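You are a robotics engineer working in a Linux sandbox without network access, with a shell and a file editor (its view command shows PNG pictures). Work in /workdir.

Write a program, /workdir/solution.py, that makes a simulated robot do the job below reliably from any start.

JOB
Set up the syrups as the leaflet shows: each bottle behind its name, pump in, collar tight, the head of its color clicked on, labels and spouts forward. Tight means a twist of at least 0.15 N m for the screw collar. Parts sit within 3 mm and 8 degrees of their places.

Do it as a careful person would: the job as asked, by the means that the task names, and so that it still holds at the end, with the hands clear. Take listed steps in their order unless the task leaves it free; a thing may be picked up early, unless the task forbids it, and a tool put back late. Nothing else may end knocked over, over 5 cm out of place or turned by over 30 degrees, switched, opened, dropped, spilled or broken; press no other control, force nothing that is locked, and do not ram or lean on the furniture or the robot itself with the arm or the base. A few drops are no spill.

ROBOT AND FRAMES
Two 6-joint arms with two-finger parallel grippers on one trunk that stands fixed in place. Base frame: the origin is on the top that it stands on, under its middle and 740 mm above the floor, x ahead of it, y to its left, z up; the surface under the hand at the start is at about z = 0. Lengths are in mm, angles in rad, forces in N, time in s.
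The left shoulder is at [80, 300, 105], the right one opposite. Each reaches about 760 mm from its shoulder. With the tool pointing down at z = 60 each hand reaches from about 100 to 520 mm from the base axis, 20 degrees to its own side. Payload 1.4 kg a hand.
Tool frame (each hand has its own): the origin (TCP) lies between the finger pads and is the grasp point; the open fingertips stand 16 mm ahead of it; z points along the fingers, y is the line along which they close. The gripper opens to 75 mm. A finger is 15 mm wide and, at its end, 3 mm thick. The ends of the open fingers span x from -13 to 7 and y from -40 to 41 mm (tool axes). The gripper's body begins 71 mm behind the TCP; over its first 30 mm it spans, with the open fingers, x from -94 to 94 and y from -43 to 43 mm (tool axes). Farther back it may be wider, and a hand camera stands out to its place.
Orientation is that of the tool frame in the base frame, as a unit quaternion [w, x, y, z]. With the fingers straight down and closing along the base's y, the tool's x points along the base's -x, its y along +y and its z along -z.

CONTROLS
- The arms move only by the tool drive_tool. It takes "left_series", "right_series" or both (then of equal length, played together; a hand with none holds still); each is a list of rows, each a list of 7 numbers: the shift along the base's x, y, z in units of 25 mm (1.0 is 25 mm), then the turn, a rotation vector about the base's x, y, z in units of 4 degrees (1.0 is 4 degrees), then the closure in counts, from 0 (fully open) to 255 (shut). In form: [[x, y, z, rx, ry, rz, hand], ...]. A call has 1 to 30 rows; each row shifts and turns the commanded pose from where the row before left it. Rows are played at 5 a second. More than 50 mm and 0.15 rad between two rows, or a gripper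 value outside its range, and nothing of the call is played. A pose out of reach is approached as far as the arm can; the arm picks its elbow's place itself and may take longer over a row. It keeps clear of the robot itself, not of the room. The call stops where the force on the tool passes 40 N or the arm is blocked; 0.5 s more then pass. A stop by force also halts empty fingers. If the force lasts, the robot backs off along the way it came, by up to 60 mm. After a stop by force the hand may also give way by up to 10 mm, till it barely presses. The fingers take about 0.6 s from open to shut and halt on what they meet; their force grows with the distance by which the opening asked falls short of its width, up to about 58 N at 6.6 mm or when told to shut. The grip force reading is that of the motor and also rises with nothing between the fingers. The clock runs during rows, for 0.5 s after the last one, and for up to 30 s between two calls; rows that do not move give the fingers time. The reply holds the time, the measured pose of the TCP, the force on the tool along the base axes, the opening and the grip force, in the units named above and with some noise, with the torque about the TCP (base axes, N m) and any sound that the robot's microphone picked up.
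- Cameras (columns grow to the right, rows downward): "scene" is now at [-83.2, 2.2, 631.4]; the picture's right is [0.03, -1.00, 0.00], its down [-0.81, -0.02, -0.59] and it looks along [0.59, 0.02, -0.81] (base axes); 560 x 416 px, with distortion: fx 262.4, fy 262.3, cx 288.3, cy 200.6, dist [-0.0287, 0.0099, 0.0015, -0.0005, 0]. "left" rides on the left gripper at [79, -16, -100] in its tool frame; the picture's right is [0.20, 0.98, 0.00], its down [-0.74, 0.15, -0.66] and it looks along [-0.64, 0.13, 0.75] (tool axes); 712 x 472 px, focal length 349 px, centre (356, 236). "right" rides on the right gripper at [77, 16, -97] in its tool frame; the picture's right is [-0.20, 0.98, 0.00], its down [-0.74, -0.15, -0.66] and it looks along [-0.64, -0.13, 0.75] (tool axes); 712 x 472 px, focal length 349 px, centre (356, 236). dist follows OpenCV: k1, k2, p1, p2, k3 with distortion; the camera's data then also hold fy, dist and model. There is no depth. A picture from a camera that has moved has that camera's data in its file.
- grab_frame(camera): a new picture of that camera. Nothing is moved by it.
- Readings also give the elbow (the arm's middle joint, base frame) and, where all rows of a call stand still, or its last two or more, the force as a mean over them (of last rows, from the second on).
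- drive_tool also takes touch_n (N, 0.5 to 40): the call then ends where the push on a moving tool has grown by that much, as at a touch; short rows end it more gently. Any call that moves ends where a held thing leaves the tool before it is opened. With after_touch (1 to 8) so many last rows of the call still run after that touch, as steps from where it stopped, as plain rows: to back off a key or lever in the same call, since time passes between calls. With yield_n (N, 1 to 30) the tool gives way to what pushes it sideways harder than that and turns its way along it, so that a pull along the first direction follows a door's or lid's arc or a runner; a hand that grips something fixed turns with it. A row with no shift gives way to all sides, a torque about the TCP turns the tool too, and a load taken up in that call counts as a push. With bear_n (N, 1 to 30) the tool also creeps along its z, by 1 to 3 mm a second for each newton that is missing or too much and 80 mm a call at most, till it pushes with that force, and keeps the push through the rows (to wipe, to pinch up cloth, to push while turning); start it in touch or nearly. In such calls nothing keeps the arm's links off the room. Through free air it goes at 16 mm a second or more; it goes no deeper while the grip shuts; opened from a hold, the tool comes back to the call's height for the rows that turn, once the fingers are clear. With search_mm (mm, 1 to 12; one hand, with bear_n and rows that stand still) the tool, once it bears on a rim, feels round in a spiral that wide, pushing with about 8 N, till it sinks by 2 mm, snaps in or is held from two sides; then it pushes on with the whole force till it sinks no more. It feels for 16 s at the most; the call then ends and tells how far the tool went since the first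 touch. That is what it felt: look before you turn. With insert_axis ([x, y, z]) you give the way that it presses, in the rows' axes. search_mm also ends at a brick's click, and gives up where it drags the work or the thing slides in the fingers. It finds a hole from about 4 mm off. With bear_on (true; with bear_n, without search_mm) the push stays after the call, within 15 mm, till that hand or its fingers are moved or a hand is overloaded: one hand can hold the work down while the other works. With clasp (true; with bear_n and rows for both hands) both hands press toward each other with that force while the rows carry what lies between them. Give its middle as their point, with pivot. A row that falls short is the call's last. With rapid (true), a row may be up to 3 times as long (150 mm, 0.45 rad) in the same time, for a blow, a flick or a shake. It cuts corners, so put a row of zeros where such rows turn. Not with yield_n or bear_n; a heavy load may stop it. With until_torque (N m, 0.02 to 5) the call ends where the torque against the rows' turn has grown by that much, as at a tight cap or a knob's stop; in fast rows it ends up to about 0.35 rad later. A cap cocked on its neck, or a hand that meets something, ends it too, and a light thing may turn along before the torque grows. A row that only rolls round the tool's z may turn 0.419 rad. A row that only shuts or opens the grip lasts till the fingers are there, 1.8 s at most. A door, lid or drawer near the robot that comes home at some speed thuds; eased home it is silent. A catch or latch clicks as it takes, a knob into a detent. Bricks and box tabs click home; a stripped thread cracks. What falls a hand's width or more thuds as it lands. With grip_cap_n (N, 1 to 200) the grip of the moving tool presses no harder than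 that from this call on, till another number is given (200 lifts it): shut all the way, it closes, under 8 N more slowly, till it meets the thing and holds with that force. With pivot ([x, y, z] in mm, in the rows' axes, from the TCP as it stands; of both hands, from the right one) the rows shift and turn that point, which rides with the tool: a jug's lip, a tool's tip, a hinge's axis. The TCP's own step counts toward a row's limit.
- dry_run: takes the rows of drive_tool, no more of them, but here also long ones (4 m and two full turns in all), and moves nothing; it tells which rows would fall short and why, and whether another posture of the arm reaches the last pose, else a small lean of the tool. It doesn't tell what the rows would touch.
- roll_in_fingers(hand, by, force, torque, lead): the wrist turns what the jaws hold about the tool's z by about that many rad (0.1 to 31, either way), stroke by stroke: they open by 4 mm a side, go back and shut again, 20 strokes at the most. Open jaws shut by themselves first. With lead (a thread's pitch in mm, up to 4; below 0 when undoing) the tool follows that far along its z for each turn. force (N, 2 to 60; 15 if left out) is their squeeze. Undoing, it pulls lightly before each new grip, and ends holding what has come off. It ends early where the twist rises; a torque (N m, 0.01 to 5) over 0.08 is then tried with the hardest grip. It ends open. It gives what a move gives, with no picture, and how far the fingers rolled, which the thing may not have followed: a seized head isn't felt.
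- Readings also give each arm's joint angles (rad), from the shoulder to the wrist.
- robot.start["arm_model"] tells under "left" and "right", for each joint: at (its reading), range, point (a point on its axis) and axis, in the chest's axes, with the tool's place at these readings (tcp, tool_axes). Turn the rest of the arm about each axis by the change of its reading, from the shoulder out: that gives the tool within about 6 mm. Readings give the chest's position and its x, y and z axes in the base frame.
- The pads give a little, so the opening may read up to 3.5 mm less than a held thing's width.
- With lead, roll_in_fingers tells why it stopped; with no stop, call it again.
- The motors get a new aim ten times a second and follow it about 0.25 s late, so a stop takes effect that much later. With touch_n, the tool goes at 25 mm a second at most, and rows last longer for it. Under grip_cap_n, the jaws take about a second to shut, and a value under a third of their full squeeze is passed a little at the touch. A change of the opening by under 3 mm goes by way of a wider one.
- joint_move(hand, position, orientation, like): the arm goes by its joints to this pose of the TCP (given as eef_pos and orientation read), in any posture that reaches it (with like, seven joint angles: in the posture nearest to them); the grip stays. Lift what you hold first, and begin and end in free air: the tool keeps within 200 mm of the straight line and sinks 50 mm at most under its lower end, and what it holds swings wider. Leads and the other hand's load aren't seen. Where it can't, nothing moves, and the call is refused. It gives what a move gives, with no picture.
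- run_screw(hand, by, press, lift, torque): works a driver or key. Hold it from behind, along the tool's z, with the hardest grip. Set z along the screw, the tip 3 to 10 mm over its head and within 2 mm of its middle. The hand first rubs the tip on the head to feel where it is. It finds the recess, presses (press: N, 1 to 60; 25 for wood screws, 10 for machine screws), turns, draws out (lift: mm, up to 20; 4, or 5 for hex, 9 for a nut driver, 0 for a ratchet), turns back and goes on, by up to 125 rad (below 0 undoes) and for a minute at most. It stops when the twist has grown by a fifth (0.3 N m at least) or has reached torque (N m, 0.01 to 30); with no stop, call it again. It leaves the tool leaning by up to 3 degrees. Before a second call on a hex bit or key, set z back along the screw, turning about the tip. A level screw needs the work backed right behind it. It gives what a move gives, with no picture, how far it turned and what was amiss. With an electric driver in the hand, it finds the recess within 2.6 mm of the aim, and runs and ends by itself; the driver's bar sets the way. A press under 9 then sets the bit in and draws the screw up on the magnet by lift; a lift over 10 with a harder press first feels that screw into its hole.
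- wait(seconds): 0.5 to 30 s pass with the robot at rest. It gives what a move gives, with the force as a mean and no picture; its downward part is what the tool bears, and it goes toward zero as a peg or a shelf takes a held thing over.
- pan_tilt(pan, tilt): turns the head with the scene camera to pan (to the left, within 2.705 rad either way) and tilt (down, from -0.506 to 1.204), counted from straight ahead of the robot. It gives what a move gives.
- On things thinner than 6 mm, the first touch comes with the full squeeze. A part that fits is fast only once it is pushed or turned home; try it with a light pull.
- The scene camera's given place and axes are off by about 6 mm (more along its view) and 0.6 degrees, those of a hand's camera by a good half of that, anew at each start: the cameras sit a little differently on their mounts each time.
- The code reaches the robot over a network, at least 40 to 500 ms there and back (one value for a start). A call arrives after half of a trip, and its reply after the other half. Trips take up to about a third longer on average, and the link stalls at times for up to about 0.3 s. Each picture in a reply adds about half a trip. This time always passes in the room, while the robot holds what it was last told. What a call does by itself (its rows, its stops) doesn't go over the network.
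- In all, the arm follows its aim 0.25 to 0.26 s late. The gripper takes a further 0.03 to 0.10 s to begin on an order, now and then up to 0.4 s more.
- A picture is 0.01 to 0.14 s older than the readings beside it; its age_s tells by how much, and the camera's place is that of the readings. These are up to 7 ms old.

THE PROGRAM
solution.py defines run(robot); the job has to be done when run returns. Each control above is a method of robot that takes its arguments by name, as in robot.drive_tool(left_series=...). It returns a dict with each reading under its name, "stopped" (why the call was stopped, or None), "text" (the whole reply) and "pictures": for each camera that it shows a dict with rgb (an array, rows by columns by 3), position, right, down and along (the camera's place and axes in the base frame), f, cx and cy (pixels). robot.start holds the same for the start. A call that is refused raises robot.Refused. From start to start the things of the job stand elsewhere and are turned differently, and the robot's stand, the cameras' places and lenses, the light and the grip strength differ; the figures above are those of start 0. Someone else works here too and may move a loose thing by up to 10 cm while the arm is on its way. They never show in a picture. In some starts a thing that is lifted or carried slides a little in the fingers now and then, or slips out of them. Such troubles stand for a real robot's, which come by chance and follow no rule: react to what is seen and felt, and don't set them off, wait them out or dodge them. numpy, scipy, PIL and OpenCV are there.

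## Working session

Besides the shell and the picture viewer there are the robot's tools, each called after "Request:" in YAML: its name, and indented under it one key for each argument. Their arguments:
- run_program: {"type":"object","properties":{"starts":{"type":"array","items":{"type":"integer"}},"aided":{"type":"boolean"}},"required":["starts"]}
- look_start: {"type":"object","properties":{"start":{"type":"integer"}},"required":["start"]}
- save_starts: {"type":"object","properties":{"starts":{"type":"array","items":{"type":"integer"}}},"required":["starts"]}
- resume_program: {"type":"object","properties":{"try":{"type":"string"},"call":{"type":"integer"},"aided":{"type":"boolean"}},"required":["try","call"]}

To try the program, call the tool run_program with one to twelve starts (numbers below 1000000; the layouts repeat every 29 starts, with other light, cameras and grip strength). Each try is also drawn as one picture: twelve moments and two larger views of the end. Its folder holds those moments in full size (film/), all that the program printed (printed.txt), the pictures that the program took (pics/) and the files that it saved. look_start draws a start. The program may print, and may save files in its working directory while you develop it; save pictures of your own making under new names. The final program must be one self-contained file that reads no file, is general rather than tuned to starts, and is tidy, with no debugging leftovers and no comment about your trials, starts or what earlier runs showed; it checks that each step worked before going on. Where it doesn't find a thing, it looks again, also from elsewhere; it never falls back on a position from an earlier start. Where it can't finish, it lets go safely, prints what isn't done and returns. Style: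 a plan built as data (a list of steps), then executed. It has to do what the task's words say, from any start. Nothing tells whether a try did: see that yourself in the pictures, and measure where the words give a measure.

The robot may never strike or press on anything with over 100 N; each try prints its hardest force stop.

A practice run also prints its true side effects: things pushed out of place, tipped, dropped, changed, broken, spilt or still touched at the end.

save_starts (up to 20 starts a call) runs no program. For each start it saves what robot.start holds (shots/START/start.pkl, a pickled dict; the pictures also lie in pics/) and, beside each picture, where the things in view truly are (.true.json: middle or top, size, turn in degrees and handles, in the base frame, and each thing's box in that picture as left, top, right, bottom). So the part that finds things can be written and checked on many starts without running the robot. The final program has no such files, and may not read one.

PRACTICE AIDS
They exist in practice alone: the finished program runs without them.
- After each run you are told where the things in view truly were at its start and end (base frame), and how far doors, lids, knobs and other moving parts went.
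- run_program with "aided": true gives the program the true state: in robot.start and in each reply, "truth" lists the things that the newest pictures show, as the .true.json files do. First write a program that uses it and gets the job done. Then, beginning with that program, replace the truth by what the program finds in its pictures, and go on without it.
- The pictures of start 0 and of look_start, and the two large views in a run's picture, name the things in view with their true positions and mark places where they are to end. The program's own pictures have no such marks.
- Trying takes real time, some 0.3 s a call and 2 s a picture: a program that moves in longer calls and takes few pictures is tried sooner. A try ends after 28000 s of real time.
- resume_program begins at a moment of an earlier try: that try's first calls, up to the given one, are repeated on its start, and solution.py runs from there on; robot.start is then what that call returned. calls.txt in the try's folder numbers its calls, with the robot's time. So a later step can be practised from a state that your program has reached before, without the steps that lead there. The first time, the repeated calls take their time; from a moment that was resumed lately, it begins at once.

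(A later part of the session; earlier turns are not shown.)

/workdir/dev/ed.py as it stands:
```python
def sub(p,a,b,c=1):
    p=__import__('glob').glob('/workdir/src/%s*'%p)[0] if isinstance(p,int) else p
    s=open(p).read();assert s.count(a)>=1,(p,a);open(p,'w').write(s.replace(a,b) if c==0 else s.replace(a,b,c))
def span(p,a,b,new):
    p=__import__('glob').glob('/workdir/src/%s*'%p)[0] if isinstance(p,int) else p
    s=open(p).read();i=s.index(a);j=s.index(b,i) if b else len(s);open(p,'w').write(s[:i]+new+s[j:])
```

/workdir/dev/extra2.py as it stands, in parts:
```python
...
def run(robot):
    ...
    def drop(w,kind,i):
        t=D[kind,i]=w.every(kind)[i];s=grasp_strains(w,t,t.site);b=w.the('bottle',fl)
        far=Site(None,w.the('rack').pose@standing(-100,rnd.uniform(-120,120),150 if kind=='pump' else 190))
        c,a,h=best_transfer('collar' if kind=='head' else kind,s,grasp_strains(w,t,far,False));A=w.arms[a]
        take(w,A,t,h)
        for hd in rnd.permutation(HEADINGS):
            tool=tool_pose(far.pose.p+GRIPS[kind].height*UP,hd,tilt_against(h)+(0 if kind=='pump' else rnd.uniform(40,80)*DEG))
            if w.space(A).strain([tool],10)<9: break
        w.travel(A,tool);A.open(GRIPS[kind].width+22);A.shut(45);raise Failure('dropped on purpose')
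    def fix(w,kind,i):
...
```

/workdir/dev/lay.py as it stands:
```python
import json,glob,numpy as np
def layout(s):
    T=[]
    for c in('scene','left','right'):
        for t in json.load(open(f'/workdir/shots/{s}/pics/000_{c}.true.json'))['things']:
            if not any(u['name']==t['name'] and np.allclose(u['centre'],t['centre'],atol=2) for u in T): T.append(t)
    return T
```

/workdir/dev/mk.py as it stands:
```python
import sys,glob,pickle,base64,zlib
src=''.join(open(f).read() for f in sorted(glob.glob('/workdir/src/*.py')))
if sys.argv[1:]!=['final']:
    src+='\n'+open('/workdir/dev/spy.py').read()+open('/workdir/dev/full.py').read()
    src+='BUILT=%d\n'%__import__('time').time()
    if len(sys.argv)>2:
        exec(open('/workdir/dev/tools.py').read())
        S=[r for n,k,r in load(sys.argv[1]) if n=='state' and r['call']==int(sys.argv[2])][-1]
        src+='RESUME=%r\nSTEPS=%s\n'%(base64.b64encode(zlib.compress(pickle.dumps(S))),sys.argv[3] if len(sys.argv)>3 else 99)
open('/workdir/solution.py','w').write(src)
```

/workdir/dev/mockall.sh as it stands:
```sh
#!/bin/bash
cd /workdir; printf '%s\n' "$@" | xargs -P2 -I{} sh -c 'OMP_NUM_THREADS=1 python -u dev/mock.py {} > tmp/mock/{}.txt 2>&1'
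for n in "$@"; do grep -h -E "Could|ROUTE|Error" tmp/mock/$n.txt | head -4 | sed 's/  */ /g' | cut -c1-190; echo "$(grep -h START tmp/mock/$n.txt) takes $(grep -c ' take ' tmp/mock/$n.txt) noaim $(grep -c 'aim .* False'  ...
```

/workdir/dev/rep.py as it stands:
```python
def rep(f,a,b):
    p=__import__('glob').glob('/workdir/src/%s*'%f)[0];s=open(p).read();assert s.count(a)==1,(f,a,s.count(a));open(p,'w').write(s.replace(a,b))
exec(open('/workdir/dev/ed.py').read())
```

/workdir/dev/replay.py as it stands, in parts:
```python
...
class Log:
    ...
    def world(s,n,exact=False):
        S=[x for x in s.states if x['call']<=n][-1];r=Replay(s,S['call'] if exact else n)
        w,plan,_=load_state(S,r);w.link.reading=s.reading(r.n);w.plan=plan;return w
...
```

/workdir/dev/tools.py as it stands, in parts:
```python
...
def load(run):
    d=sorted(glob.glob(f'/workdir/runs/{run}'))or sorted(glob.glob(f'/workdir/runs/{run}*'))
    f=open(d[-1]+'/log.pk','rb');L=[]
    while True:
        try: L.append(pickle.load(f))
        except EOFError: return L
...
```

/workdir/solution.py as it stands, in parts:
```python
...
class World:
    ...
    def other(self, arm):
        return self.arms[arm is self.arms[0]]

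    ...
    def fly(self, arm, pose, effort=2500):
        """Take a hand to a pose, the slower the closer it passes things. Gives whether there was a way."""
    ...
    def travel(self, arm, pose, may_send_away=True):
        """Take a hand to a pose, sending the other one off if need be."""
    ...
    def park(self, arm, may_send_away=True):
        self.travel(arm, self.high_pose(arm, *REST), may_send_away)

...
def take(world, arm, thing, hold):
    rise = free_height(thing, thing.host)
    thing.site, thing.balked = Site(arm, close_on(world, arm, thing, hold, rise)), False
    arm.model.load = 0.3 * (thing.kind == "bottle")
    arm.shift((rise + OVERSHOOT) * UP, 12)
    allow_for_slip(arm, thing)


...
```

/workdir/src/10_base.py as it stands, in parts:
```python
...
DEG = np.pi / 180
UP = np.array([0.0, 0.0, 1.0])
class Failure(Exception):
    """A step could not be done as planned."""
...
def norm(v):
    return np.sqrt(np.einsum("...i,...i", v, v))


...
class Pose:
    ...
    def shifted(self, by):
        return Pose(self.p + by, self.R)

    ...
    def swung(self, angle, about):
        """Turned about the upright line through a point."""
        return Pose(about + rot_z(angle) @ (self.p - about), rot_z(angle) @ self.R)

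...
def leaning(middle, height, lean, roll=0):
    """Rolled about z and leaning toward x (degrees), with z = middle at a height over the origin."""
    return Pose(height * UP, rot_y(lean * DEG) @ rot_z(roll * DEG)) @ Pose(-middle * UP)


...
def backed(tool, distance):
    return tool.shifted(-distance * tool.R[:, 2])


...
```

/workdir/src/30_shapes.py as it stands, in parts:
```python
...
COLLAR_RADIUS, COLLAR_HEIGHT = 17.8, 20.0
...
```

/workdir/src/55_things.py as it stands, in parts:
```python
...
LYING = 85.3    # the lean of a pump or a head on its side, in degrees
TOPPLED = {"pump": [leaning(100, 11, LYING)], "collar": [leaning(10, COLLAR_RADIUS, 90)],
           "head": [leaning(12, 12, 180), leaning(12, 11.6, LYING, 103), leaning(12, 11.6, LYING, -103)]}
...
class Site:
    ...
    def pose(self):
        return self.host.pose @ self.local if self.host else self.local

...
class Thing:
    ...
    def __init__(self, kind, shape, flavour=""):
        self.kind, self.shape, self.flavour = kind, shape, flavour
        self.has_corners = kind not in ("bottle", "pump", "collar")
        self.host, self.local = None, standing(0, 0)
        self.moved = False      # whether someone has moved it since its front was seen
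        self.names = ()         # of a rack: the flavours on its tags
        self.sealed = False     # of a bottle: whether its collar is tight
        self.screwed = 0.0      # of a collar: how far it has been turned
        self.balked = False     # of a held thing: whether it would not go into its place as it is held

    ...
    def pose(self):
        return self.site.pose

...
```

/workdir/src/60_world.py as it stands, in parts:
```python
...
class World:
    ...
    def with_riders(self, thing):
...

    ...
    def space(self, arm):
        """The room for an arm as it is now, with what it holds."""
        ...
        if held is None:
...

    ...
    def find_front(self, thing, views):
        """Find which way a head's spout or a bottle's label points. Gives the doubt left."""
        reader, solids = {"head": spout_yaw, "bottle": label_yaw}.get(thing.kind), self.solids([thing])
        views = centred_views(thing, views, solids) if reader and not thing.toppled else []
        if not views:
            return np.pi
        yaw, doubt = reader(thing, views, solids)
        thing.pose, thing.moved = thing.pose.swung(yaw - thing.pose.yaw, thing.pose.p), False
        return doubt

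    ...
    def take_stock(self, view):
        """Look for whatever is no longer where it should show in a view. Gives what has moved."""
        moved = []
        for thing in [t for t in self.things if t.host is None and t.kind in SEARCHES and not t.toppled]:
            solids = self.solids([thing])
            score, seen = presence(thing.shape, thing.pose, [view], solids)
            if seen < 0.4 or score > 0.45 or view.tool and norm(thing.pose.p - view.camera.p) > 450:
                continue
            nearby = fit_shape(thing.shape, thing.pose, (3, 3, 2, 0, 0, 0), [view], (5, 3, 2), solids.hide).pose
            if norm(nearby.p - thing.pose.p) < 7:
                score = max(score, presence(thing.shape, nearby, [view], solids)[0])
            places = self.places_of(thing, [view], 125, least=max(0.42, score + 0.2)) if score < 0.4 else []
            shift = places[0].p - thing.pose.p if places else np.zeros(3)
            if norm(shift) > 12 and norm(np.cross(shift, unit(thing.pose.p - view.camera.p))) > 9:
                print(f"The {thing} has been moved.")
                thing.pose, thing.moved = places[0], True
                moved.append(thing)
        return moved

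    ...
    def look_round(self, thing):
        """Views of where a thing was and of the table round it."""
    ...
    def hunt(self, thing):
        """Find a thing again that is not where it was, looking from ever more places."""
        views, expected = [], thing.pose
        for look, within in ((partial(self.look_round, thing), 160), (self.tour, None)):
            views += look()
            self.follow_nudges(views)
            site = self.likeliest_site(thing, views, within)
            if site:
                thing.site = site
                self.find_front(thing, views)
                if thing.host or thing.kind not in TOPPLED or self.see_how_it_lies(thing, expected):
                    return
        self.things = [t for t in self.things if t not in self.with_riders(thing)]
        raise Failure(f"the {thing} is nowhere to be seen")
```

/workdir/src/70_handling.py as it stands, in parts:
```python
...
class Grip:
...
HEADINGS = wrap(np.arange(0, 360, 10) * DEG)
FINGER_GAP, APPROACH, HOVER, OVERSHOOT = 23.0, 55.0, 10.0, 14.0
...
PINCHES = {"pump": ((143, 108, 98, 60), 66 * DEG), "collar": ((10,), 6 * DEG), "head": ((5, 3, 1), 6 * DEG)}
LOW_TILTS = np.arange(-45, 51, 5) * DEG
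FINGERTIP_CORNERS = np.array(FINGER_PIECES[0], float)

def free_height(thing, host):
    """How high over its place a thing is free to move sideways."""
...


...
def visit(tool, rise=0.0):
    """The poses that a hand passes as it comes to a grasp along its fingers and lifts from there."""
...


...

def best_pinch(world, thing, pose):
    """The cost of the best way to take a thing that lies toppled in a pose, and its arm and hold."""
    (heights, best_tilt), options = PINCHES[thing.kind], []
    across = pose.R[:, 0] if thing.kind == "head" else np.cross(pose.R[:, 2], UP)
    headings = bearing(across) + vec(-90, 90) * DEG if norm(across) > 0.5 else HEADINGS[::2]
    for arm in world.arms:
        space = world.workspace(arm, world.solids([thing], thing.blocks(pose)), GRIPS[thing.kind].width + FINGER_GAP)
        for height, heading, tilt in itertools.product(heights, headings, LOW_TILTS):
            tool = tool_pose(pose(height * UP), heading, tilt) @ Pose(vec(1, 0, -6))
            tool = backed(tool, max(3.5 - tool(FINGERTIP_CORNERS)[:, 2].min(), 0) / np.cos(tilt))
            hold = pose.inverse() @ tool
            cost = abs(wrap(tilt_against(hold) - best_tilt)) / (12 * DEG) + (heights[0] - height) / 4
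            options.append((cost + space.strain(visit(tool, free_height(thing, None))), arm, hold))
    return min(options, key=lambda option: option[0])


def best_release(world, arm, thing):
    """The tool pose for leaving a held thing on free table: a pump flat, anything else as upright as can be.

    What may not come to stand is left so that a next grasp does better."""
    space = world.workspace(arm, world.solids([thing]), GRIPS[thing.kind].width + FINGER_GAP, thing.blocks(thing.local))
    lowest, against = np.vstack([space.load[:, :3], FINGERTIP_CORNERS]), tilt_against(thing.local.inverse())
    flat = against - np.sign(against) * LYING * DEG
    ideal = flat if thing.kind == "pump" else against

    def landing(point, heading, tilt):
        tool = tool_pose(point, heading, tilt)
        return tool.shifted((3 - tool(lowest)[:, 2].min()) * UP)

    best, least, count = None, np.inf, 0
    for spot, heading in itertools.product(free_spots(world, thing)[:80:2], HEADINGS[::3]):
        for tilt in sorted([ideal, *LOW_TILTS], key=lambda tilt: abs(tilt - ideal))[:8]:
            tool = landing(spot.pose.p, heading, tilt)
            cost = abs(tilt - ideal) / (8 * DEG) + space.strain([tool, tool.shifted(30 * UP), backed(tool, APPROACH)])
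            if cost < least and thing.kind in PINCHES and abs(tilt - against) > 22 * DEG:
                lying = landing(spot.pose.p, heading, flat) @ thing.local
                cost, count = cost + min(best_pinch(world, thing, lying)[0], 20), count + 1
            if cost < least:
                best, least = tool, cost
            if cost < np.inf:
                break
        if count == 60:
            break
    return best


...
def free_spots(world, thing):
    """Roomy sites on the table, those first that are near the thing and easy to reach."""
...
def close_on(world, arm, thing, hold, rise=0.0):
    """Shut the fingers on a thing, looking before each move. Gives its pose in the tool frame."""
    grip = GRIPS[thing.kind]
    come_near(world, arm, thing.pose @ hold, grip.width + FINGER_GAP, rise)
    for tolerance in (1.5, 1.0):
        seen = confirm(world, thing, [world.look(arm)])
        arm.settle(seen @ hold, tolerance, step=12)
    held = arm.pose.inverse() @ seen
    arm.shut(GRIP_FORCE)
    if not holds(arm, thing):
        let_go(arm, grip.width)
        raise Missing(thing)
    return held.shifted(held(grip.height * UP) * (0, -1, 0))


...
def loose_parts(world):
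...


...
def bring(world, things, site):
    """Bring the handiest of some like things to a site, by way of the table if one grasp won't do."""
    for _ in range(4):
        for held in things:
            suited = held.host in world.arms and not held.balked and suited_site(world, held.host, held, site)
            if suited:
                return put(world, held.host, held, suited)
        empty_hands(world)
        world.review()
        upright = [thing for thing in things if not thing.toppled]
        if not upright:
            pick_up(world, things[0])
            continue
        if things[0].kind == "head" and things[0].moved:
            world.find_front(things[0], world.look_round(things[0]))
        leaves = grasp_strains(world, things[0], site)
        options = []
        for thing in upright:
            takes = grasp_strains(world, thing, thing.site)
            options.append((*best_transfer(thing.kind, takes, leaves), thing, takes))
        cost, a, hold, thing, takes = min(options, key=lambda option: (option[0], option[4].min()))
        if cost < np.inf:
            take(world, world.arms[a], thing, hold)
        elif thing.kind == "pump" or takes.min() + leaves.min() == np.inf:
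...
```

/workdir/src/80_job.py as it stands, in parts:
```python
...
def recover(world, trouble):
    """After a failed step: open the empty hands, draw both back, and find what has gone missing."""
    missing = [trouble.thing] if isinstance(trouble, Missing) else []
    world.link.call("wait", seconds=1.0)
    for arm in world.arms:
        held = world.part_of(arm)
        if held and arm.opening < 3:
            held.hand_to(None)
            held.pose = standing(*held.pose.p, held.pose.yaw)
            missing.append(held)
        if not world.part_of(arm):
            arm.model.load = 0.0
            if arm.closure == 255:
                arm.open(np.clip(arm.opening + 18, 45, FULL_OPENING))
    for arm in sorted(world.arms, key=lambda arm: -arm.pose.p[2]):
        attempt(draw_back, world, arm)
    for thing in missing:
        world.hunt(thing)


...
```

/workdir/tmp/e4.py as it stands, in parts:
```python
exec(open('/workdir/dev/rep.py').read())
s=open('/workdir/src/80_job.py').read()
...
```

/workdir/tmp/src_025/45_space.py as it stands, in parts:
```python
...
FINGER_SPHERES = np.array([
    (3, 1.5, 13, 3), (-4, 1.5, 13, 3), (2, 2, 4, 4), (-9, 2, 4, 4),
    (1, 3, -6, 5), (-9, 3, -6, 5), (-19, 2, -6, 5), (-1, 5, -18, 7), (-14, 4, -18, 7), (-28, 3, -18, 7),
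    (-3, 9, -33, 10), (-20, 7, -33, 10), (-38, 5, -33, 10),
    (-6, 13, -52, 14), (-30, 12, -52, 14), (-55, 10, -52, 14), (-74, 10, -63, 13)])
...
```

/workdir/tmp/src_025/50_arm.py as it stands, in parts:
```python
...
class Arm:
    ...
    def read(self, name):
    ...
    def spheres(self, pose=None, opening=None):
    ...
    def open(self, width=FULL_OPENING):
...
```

```bash
cd /workdir; cat > tmp/e1.py <<'EOF'
exec(open('/workdir/dev/rep.py').read())
rep('70','''def best_pinch(world, thing, pose):''','''def low_strain(arm, space, poses):
    """The strain of poses that begin close to the table, which the palm and the camera have to clear well."""
    strain = space.strain(poses)
    if strain < np.inf and (arm.spheres(poses[0])[2 * len(FINGER_SPHERES):] @ (0, 0, 1, -1)).min() < TABLE_BERTH:
        return np.inf
    return strain


def best_pinch(world, thing, pose):''')
rep('70','''LOW_TILTS = np.arange(-45, 51, 5) * DEG
''','''LOW_TILTS, TABLE_BERTH = np.arange(-40, 51, 5) * DEG, 13.0
''')
rep('70','''options.append((cost + space.strain(visit(tool, free_height(thing, None))), arm, hold))''','''options.append((cost + low_strain(arm, space, visit(tool, free_height(thing, None))), arm, hold))''')
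rep('70','''    best, least, count = None, np.inf, 0
    for spot, heading in itertools.product(free_spots(world, thing)[:80:2], HEADINGS[::3]):
        for tilt in sorted([ideal, *LOW_TILTS], key=lambda tilt: abs(tilt - ideal))[:8]:
            tool = landing(spot.pose.p, heading, tilt)
            cost = abs(tilt - ideal) / (8 * DEG) + space.strain([tool, tool.shifted(30 * UP), backed(tool, APPROACH)])
''','''    best, least, count = None, np.inf, 0
    spots = [spot for spot in free_spots(world, thing) if norm(spot.pose.p) > 220]
    for spot, heading in itertools.product(spots[:80:2], HEADINGS[::3]):
        for tilt in sorted([ideal, *LOW_TILTS], key=lambda tilt: abs(tilt - ideal))[:8]:
            tool = landing(spot.pose.p, heading, tilt)
            fall, poses = tool(space.load[:, :3])[:, 2].min(), [tool, tool.shifted(30 * UP), backed(tool, APPROACH)]
            cost = abs(tilt - ideal) / (8 * DEG) + fall / 4 + low_strain(arm, space, poses)
''')
rep('70','''    for tolerance in (1.5, 1.0):
''','''    for tolerance in (1.0,) if thing.toppled and thing.kind == "pump" else (1.5, 1.0):
''')
rep('55','''TOPPLED = {"pump": [leaning(100, 11, LYING)], "collar"''','''TOPPLED = {"pump": [leaning(100, 11, LYING), leaning(100, 14.5, 93)], "collar"''')
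rep('55','''self.moved = False      # whether someone has moved it since its front was seen''','''self.moves = 0          # how often it has been found moved since it was seen closely''')
rep('60','''thing.pose, thing.moved = thing.pose.swung(yaw - thing.pose.yaw, thing.pose.p), False''','''thing.pose = thing.pose.swung(yaw - thing.pose.yaw, thing.pose.p)''')
rep('60','''thing.pose, thing.moved = places[0], True''','''thing.pose, thing.moves = places[0], thing.moves + 1''')
rep('60','''        views, expected = [], thing.pose
''','''        views, expected, thing.moves = [], thing.pose, 0
''')
rep('70','''        upright = [thing for thing in things if not thing.toppled]
''','''        if things[0].kind == "head" and things[0].moves:
            world.hunt(things[0])
        upright = [thing for thing in things if not thing.toppled]
''')
rep('70','''        if things[0].kind == "head" and things[0].moved:
            world.find_front(things[0], world.look_round(things[0]))
''','')
rep('80','''    for thing in missing:
        world.hunt(thing)
''','''    for thing in missing + [part for part in loose_parts(world) if part.moves > 1 and part not in missing]:
        world.hunt(thing)
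''')
EOF
python tmp/e1.py && grep -n "moved\b" src/*.py | grep -v '"' | head; cat dev/mock.py | head -120
```

```text
src/55_things.py:61:        self.moves = 0          # how often it has been found moved since it was seen closely
src/60_world.py:267:        moved = []
src/60_world.py:281:                moved.append(thing)
src/60_world.py:282:        return moved
src/60_world.py:300:        moved = self.take_stock(view)
src/60_world.py:302:        return moved
exec(open('/workdir/dev/tools.py').read());exec(open('/workdir/dev/lay.py').read())
import traceback
RK={**pickle.load(open('/workdir/tmp/rk0.pkl','rb')),**pickle.load(open('/workdir/tmp/rk1.pkl','rb'))}
class Fake:
    class Refused(Exception): pass
    def __init__(s,n):
        s.start=pickle.load(open(f'/workdir/shots/{n}/start.pkl','rb'));s.pose={h:read_pose(s.start,h) for h in('left','right')};s.w={h:75. for h in s.pose};s.t=0;s.calls=0;s.pics=0;s.rows=0
    def reply(s):
        r=dict(clock=s.t,text='',stopped=None)
        for h,p in s.pose.items():
            x,y,z,w=Rotation.from_matrix(p.R).as_quat();r[h+'_eef_pos']=p.p;r[h+'_orientation']=[w,x,y,z];r[h+'_gripper_width']=s.w[h];r[h+'_ft_torque']=[0,0,.1];r[h+'_force']=[0,0,0]
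        return r
    def drive_tool(s,**k):
        s.calls+=1
        for h in s.pose:
            for row in k.get(h+'_series',[]):
                d=np.array(row[:6])*ROW_UNITS
                if norm(d[:3])>50 or norm(d[3:])>.15: raise RuntimeError(f'row too long {d}')
                s.pose[h]=s.pose[h].nudged(d);s.w[h]=max(75*(1-row[6]/255),s.w[h]-20 if row[6]==255 and 'grip_cap_n' in k and row is k[h+'_series'][0] else s.w[h] if row[6]==255 else 0);s.t+=.2;s.rows+=1
        s.t+=.8
        return s.reply()
    def wait(s,seconds): s.t+=seconds;return s.reply()
def setup(world,n):
    T=layout(n)
    def add(kind,shape,p,yaw,fl=''):
        t=Thing(kind,shape,fl);t.pose=standing(p[0],p[1],0,yaw);world.things.append(t);return t
    rp,ry,lp,ly=RK[n]
    r=add('rack',rack_shape(FLAVOURS),rp,ry*DEG if abs(ry)>.5 else ry);r.names=FLAVOURS
    add('leaflet',leaflet_shape,lp,ly*DEG if abs(ly)>.5 else ly)
    P=[t for t in T if t['name']=='syrup pump'];st=add('stand',stand_shape,np.mean([t['centre'] for t in P],0),(P[0]['yaw']+90)*DEG)
    assert len(P)==4
    for h in range(4): t=Thing('pump',pump_shape);t.site=hole_site(st,h);world.things.append(t)
    H=[t for t in T if 'head' in t['name']];assert len(H)==4
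    for f,t in zip(FLAVOURS,H): y=(t['yaw']+90)*DEG;add('head',head_shape(f),t['centre']+14*toward(y),y,f)
    for t in T:
        if 'collar' in t['name']: add('collar',collar_shape,t['centre'],0)
        for f in FLAVOURS:
            if f in t['name'] and 'head' not in t['name']: add('bottle',bottle_shape(f),t['centre'],(t['yaw']+90)*DEG,f)
    while len(world.every('collar'))<4:
        c=Thing('collar',collar_shape);c.pose=standing(250,-330);add('collar',collar_shape,free_spots(world,c)[0].pose.p,0)
    world.unseen=[box((world.the('leaflet').pose.p[0]+200,1200),(-900,900),(0,900))]
    for a in world.arms: world.open_views[a]=a.model.view(world.link.robot.start['pictures'][a.hand],75)
attempt0=attempt
def attempt(*a):
    t=attempt0(*a)
    if t and not isinstance(t,Failure): traceback.print_exception(t,file=sys.stdout)
    return t
def mock(n,verbose=True):
    fake=Fake(n)
    def survey(w):
        for a in w.arms: fake.pose[a.hand]=w.high_pose(a,*REST)
        w.link.reading=fake.reply()
        for a in w.arms: a.take_reading_as_order()
        w.unseen=[];setup(w,n);fake.world=w
    def look(w,*a): fake.pics+=1
    World.survey=survey;World.look=World.overview=look;World.take_stock=lambda *a:[];World.follow_nudges=lambda *a:None;World.find_front=lambda *a:0;World.sighted=lambda *a:None
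    g=globals()
    def lower(arm,thing,goal): arm.line(goal@thing.local.inverse(),4);return 0
    def screw(collar,arm,first,stroke):
        swing(arm,first.swung(stroke,collar.pose.p),collar.pose.p);swing(arm,first,collar.pose.p)
        print('      twist',arm.hand,'tilt %.0f'%(np.arccos(-first.R[2,2])/DEG),'from %.0f'%(wrap(bearing(first.R[:,1])-np.pi/2)/DEG),'stroke %.0f'%(stroke/DEG),'| hold',desc(fake.world.other(arm).pose))
    def desc(p): return '%s head %.0f tilt %.0f'%(p.p.round(),wrap(bearing(p.R[:,1])-np.pi/2)/DEG,np.arccos(-p.R[2,2])/DEG)
    if 'take0' not in g: g['take0']=take;g['let_go0']=let_go;g['aim0']=World.aim_camera
    def take_(w,a,t,h): print('      take',t,a.hand,desc(t.pose@h));take0(w,a,t,h)
    def let_go_(a,w): print('      leave',a.hand,desc(a.pose),'room %.0f'%(joint_room(a.q)/DEG));let_go0(a,w)
    def aim(w,a,marks,s,liked,*r):
        ok=aim0(w,a,marks,s,liked,*r);c=a.pose@a.model.mount();d=marks.mean(0)-c.p
        print('      aim',a.hand,ok,'dist %.0f off %.0f elev %.0f'%(norm(d),abs(wrap(bearing(d)-np.array(liked))).min()/DEG,np.arcsin(-d[2]/norm(d))/DEG));return ok
    World.aim_camera=aim
    if 'route0' not in g: g['route0']=Space.route
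    cnt=[0]
    def route(s,a,b,e):
        t=time.time();r=route0(s,a,b,e)
        if e>200 and (r is None or time.time()-t>2):
            cnt[0]+=1;who=[f.name for f in traceback.extract_stack()][-5:-1]
            print('      ROUTE',n,cnt[0],s.model.hand,r is not None,'%.1fs'%(time.time()-t),who,desc(s.model.tool(a)),'->',desc(s.model.tool(b)))
            pickle.dump((s,a,b,who),open(f'/workdir/tmp/routes/{n}_{cnt[0]}.pk','wb'))
        return r
    Space.route=route
    g.update(confirm=lambda w,t,v:t.pose,measure_hold=lambda *a:None,measure_site=lambda w,s,v:s.pose,lower=lower,press_home=lambda *a:True,holds=lambda *a:True,height_over_seat=lambda *a:0,screw_down=screw,take=take_,let_go=let_go_,TRIES=2)
    t=time.time();run(fake);print('START',n,'clock %.0f'%fake.t,'calls',fake.calls,'pics',fake.pics,'cpu %.0f'%(time.time()-t))
if __name__=='__main__':
    for n in map(int,sys.argv[1:]):
        try: mock(n)
        except Exception: traceback.print_exc(file=sys.stdout)
```

```bash
cd /workdir; cat > tmp/e2.py <<'EOF'
exec(open('/workdir/dev/rep.py').read())
rep('60','''        self.things = [t for t in self.things if t not in self.with_riders(thing)]
        raise Failure(f"the {thing} is nowhere to be seen")''','''        if not site:
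            self.things = [t for t in self.things if t not in self.with_riders(thing)]
            raise Failure(f"the {thing} is nowhere to be seen")''')
rep('55','''TOPPLED = {"pump": [leaning(100, 11, LYING), leaning(100, 14.5, 93)], "collar": [leaning(10, COLLAR_RADIUS, 90)],
''','''# How a toppled thing may lie; a pump also with its tip on the rack's board or the stand's tray.
TOPPLED = {"pump": [leaning(100, 11, LYING), leaning(100, 14.5, 93)], "collar": [leaning(10, COLLAR_RADIUS, 90)],
''')
EOF
python tmp/e2.py; (OMP_NUM_THREADS=1 timeout 560 python -u dev/mock2.py 1 9 2>&1 | cut -c1-170 | head -20) & (OMP_NUM_THREADS=1 timeout 560 python -u dev/mock2.py 12 17 2>&1 | cut -c1-170| head -20); wait
```

```text
12 pump 0 [ 368. -271.] lean 85 dir 90 behind r70/144 OK 2s
12 pump 1 [441. -29.] lean 93 dir -115 behind r-83/145 lean86 r65/145 OK 23s
12 pump 2 [ 118. -136.] lean 85 dir -65  r65/145 OK 2s
12 collar 0 [158.  85.] lean 90 dir -114  r-50/15 lean9 r39/22 OK 7s
12 collar 1 [ 399. -119.] lean 180 dir -115 behind l-135/1 lean95 l50/13 lean5 r31/22 OK 22s
12 collar 2 [ 225. -256.] lean 90 dir -104  r50/13 lean4 l39/22 OK 7s
12 head 0 [ 286. -251.] lean 180 dir 66  r140/-0 lean94 l-40/15 lean6 l39/22 OK 23s
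12 head 1 [ 250. -179.] lean 85 dir -90  r-40/15 lean5 r7/22 r47/22 OK 8s
12 head 2 [ 154. -106.] lean 85 dir -158  r-40/15 lean5 r39/22 OK 6s
17 pump 0 [218. 236.] lean 85 dir -143  l80/143 OK 2s
17 pump 1 [187. 145.] lean 93 dir 25  l73/145 OK 2s
17 pump 2 [ 87. -70.] lean 85 dir -21  l105/140 lean85 l65/145 OK 38s
17 collar 0 [147. 182.] lean 90 dir -143  l-75/13 lean35 l39/22 OK 14s
17 collar 1 [213.  72.] lean 180 dir -123  l145/-1 lean94 r-45/15 lean5 r31/22 OK 18s
17 collar 2 [ 146. -236.] lean 90 dir -118  l130/5 lean85 l75/11 lean30 l39/22 OK 21s
17 head 0 [154. 103.] lean 180 dir 13  r-145/1 lean106 r50/11 lean5 l47/22 OK 30s
17 head 1 [183. 143.] lean 85 dir -146  l60/9 lean15 l39/22 OK 6s
17 head 2 [ 322. -270.] lean 85 dir -144  the toppled raspberry head cannot be set upright 0s
1 pump 0 [362. 235.] lean 85 dir 172  l-85/144 lean85 l65/145 OK 31s
1 pump 1 [143.  77.] lean 93 dir 33  l68/145 OK 3s
1 pump 2 [259. 248.] lean 85 dir -73  l100/105 lean85 l65/145 OK 32s
1 collar 0 [ 301. -138.] lean 90 dir -164  r-45/15 lean4 r39/22 OK 6s
1 collar 1 [227. 132.] lean 180 dir 33  r-135/1 lean96 r50/13 lean4 l39/22 OK 20s
1 collar 2 [285. 163.] lean 90 dir -73  r-60/14 lean20 r39/22 OK 6s
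1 head 0 [142. 236.] lean 180 dir 35  r-135/1 lean95 r-55/12 lean15 l47/22 OK 31s
1 head 1 [ 300. -144.] lean 85 dir 152  l-40/15 lean6 l47/22 OK 6s
1 head 2 [179.  12.] lean 85 dir 117  l-45/14 lean10 l47/22 OK 7s
9 pump 0 [194. 284.] lean 85 dir -121  l65/145 lean85 l65/145 lean84 l65/145 OK 81s
9 pump 1 [ 318. -301.] lean 93 dir 107  r73/145 OK 2s
9 pump 2 [292.  84.] lean 85 dir 33  l80/143 OK 2s
9 collar 0 [147. 208.] lean 90 dir -121  l-85/12 lean46 r39/22 OK 13s
9 collar 1 [ 140. -130.] lean 180 dir -134  l-135/1 lean95 r-45/15 lean5 r39/22 OK 15s
9 collar 2 [367. 132.] lean 90 dir 33  l75/11 lean30 r39/22 OK 12s
9 head 0 [174. 121.] lean 180 dir -1  r-135/1 lean105 l-40/15 lean0 l15/22 r39/22 OK 35s
9 head 1 [318. 225.] lean 85 dir -53  l70/7 lean26 r39/22 OK 27s
9 head 2 [188. 189.] lean 85 dir 107  l-80/8 lean40 r-40/15 lean1 l15/22 r39/22 OK 29s
```

```bash
cd /workdir; python - <<'EOF'
s=open('dev/extra2.py').read()
s=s.replace("""            if w.space(A).strain([tool],10)<9: break
        w.travel(A,tool);A.open""","""            if w.space(A).strain([tool],10)<9 and w.fly(A,tool,300): break
        A.open""").replace("take(w,A,t,h)\n","take(w,A,t,h);w.park(w.other(A))\n")
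open('dev/extra2.py','w').write(s)
EOF
bash dev/mockall.sh 4 23 | head -20; python dev/mk.py; cat dev/extra2.py >> solution.py; python -c "import ast;ast.parse(open('solution.py').read())"
```

```text
 ROUTE 4 1 left True 2.4s ['tighten_collar', 'twist_on_bottle', 'travel', 'fly'] [391. -32. 54.] head -117 tilt 35 -> [238. 30. 117.] head -16 tilt 90
START 4 clock 1211 calls 561 pics 263 cpu 120 takes 19 noaim 1 strokes 60 80 70 30
START 23 clock 965 calls 426 pics 235 cpu 108 takes 18 noaim 4 strokes 50 70 40 60
```

Request:
run_program:
  starts: [2,7,14,21]
  aided: true

```text
start 2: the program ran to its end; ended at 1403 s after 496 calls; force stops 0; side effects: none; picture: runs/027_start2/film.png
truly, at the start (base frame, mm): lemon syrup bottle middle [566.0, 464.0, 78.0], turned 54.0 degrees; syrup pump middle [436.0, -222.0, 94.0], turned -88.0 degrees; raspberry syrup bottle middle [444.0, 409.0, 78.0], turned -31.0 degrees; syrup pump middle [438.0, -272.0, 94.0], turned -88.0 degrees; mint syrup bottle middle [446.0, 320.0, 78.0], turned -54.0 degrees; syrup pump middle [440.0, -322.0, 94.0], turned -88.0 degrees; lavender syrup bottle middle [298.0, 325.0, 78.0], turned -62.0 degrees; syrup pump middle [442.0, -372.0, 94.0], turned -88.0 degrees; screw collar middle [309.0, -140.0, 10.0], turned -87.0 degrees; pump head middle [176.0, 26.0, 12.0], turned -71.0 degrees; screw collar middle [209.0, -248.0, 10.0], turned -62.0 degrees; pump head middle [197.0, 290.0, 12.0], turned 149.0 degrees; screw collar middle [201.0, -164.0, 10.0], turned -68.0 degrees; pump head middle [191.0, -65.0, 12.0], turned -82.0 degrees; screw collar middle [321.0, -247.0, 10.0], turned 86.0 degrees; pump head middle [185.0, 145.0, 12.0], turned -130.0 degrees
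truly, at the end (base frame, mm): lemon syrup bottle middle [335.0, 181.0, 94.0], turned -60.0 degrees; syrup pump middle [436.0, -222.0, 94.0], turned -88.0 degrees; raspberry syrup bottle middle [444.0, 409.0, 78.0], turned -31.0 degrees; syrup pump middle [274.0, 6.0, 32.0], turned 45.0 degrees; mint syrup bottle middle [446.0, 320.0, 78.0], turned -54.0 degrees; syrup pump middle [440.0, -322.0, 94.0], turned -88.0 degrees; lavender syrup bottle middle [298.0, 325.0, 78.0], turned -62.0 degrees; syrup pump middle [442.0, -372.0, 94.0], turned -88.0 degrees; screw collar middle [309.0, -140.0, 10.0], turned -87.0 degrees; pump head middle [176.0, 26.0, 12.0], turned -71.0 degrees; screw collar middle [338.0, 454.0, 10.0], turned 82.0 degrees; pump head middle [185.0, 185.0, 12.0], turned -94.0 degrees; screw collar middle [205.0, 231.0, 10.0], turned 82.0 degrees; pump head middle [191.0, -65.0, 12.0], turned -82.0 degrees; screw collar middle [321.0, -247.0, 10.0], turned 86.0 degrees; pump head middle [253.0, -157.0, 12.0], turned 165.0 degrees
Could not drop pump 1: dropped on purpose.
Could not recover: the pump is nowhere to be seen.
The thing is lost
Could not drop collar 0: dropped on purpose.
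Could not fix collar 0: the grip was lost.
Could not drop head 1: dropped on purpose.
Could not fix head 1: the right arm was stopped: something holds the hand back.
The lavender head has been moved.

start 7: the program ran to its end; ended at 1399 s after 493 calls; force stops 0; side effects: none; picture: runs/027_start7/film.png
truly, at the start (base frame, mm): lemon syrup bottle middle [656.0, 318.0, 78.0], turned 41.0 degrees; syrup pump middle [485.0, -321.0, 94.0], turned -93.0 degrees; raspberry syrup bottle middle [434.0, 283.0, 78.0], turned -138.0 degrees; syrup pump middle [482.0, -371.0, 94.0], turned -93.0 degrees; mint syrup bottle middle [491.0, 83.0, 78.0], turned -109.0 degrees; syrup pump middle [480.0, -421.0, 94.0], turned -93.0 degrees; lavender syrup bottle middle [311.0, 157.0, 78.0], turned -63.0 degrees; syrup pump middle [477.0, -471.0, 94.0], turned -93.0 degrees; screw collar middle [270.0, -260.0, 10.0], turned -85.0 degrees; pump head middle [255.0, -128.0, 12.0], turned -33.0 degrees; screw collar middle [354.0, -304.0, 10.0], turned -70.0 degrees; pump head middle [252.0, 29.0, 12.0], turned -90.0 degrees; screw collar middle [263.0, -351.0, 10.0], turned -100.0 degrees; pump head middle [232.0, -196.0, 12.0], turned -85.0 degrees; screw collar middle [234.0, -544.0, 10.0], turned 96.0 degrees; pump head middle [238.0, -51.0, 12.0], turned -127.0 degrees
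truly, at the end (base frame, mm): lemon syrup bottle middle [656.0, 318.0, 78.0], turned 41.0 degrees; syrup pump middle [485.0, -321.0, 94.0], turned -93.0 degrees; raspberry syrup bottle middle [434.0, 283.0, 78.0], turned -138.0 degrees; syrup pump middle [384.0, -129.0, 130.0], turned 139.0 degrees; mint syrup bottle middle [384.0, -129.0, 94.0], turned -94.0 degrees; syrup pump middle [480.0, -421.0, 94.0], turned -93.0 degrees; lavender syrup bottle middle [311.0, 157.0, 78.0], turned -63.0 degrees; syrup pump middle [477.0, -471.0, 94.0], turned -93.0 degrees; screw collar middle [270.0, -260.0, 10.0], turned -85.0 degrees; pump head middle [248.0, -140.0, 12.0], turned -36.0 degrees; screw collar middle [307.0, -126.0, 10.0], turned 92.0 degrees; pump head middle [280.0, -99.0, 16.0], turned -114.0 degrees; screw collar middle [263.0, -351.0, 10.0], turned -100.0 degrees; pump head middle [232.0, -196.0, 12.0], turned -85.0 degrees; screw collar middle [234.0, -544.0, 10.0], turned 96.0 degrees; drying stand middle [481.0, -397.0, 68.0], turned -93.0 degrees
Could not drop pump 1: dropped on purpose.
Could not fix pump 1: the pump is not where it should be.
Could not fix pump 1: the pump is not where it should be.
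Could not drop collar 0: dropped on purpose.
The lemon head has been moved.
Could not fix collar 0: things have been moved.
Could not fix collar 0: the collar is not where it should be.
Could not fix collar 0: the collar is not where it should be.

start 14: the program ran to its end; ended at 1486 s after 536 calls; force stops 0; side effects: none; picture: runs/027_start14/film.png
truly, at the start (base frame, mm): lemon syrup bottle middle [443.0, 365.0, 78.0], turned -97.0 degrees; syrup pump middle [517.0, -304.0, 94.0], turned -102.0 degrees; raspberry syrup bottle middle [488.0, 261.0, 78.0], turned -68.0 degrees; syrup pump middle [507.0, -353.0, 94.0], turned -102.0 degrees; mint syrup bottle middle [497.0, 109.0, 78.0], turned -94.0 degrees; syrup pump middle [496.0, -402.0, 94.0], turned -102.0 degrees; lavender syrup bottle middle [376.0, 234.0, 78.0], turned -174.0 degrees; syrup pump middle [485.0, -451.0, 94.0], turned -102.0 degrees; screw collar middle [380.0, -247.0, 10.0], turned 13.0 degrees; pump head middle [224.0, -89.0, 12.0], turned -99.0 degrees; screw collar middle [499.0, -212.0, 10.0], turned -64.0 degrees; pump head middle [167.0, 1.0, 12.0], turned 145.0 degrees; screw collar middle [264.0, -337.0, 10.0], turned 118.0 degrees; pump head middle [244.0, -211.0, 12.0], turned -46.0 degrees; screw collar middle [328.0, -408.0, 10.0], turned -81.0 degrees; pump head middle [264.0, 78.0, 12.0], turned -154.0 degrees
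truly, at the end (base frame, mm): lemon syrup bottle middle [443.0, 365.0, 78.0], turned -97.0 degrees; syrup pump middle [517.0, -304.0, 94.0], turned -102.0 degrees; raspberry syrup bottle middle [488.0, 261.0, 78.0], turned -68.0 degrees; syrup pump middle [386.0, -80.0, 130.0], turned -104.0 degrees; mint syrup bottle middle [385.0, -81.0, 94.0], turned -93.0 degrees; syrup pump middle [496.0, -402.0, 94.0], turned -102.0 degrees; lavender syrup bottle middle [376.0, 234.0, 78.0], turned -174.0 degrees; syrup pump middle [485.0, -451.0, 94.0], turned -102.0 degrees; screw collar middle [383.0, -256.0, 10.0], turned 12.0 degrees; pump head middle [293.0, -84.0, 12.0], turned -30.0 degrees; screw collar middle [499.0, -212.0, 10.0], turned -64.0 degrees; pump head middle [182.0, -469.0, 9.0], turned -166.0 degrees; screw collar middle [264.0, -337.0, 10.0], turned 118.0 degrees; pump head middle [243.0, -211.0, 12.0], turned -46.0 degrees; screw collar middle [288.0, 164.0, 10.0], turned -16.0 degrees; pump head middle [260.0, 76.0, 12.0], turned -156.0 degrees
Could not drop pump 1: dropped on purpose.
Could not fix pump 1: the pump is not where it should be.
The stand has shifted.
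Could not drop collar 0: dropped on purpose.
Could not drop head 1: dropped on purpose.
Could not fix head 1: the right arm was stopped: something holds the hand back.
Could not drop collar 2: dropped on purpose.
The stand has shifted.

start 21: the program ran to its end; ended at 1755 s after 667 calls; force stops 0; side effects: none; picture: runs/027_start21/film.png
truly, at the start (base frame, mm): lemon syrup bottle middle [457.0, 394.0, 78.0], turned -78.0 degrees; syrup pump middle [479.0, -286.0, 94.0], turned -88.0 degrees; raspberry syrup bottle middle [412.0, 315.0, 78.0], turned -108.0 degrees; syrup pump middle [481.0, -336.0, 94.0], turned -88.0 degrees; mint syrup bottle middle [502.0, 147.0, 78.0], turned -85.0 degrees; syrup pump middle [483.0, -386.0, 94.0], turned -88.0 degrees; lavender syrup bottle middle [279.0, 213.0, 78.0], turned -82.0 degrees; syrup pump middle [485.0, -436.0, 94.0], turned -88.0 degrees; screw collar middle [492.0, -207.0, 10.0], turned -88.0 degrees; pump head middle [212.0, -42.0, 12.0], turned -45.0 degrees; screw collar middle [291.0, -247.0, 10.0], turned -121.0 degrees; pump head middle [185.0, 77.0, 12.0], turned -107.0 degrees; screw collar middle [302.0, -332.0, 10.0], turned -115.0 degrees; pump head middle [191.0, -147.0, 12.0], turned 138.0 degrees; screw collar middle [340.0, -396.0, 10.0], turned -101.0 degrees; pump head middle [262.0, 34.0, 12.0], turned -29.0 degrees
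truly, at the end (base frame, mm): lemon syrup bottle middle [457.0, 394.0, 78.0], turned -78.0 degrees; syrup pump middle [479.0, -286.0, 94.0], turned -88.0 degrees; raspberry syrup bottle middle [412.0, 315.0, 78.0], turned -108.0 degrees; syrup pump middle [314.0, -54.0, 30.0], turned 98.0 degrees; mint syrup bottle middle [385.0, -80.0, 94.0], turned -92.0 degrees; syrup pump middle [483.0, -386.0, 94.0], turned -88.0 degrees; lavender syrup bottle middle [279.0, 213.0, 78.0], turned -82.0 degrees; syrup pump middle [486.0, -436.0, 94.0], turned -88.0 degrees; screw collar middle [219.0, 437.0, 10.0], turned -46.0 degrees; pump head middle [212.0, -42.0, 12.0], turned -45.0 degrees; screw collar middle [291.0, -247.0, 10.0], turned -121.0 degrees; pump head middle [238.0, 82.0, 12.0], turned -119.0 degrees; screw collar middle [302.0, -332.0, 10.0], turned -115.0 degrees; pump head middle [191.0, -147.0, 12.0], turned 138.0 degrees; screw collar middle [223.0, 164.0, 10.0], turned 17.0 degrees; pump head middle [477.0, 244.0, 12.0], turned 89.0 degrees
Could not drop pump 1: dropped on purpose.
Could not fix pump 1: the pump is not where it should be.
Could not fix pump 1: the pump is not where it should be.
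Could not recover: the pump is nowhere to be seen.
The thing is lost
Could not drop collar 0: dropped on purpose.
The raspberry head has been moved.
Could not drop head 1: things have been moved.
```

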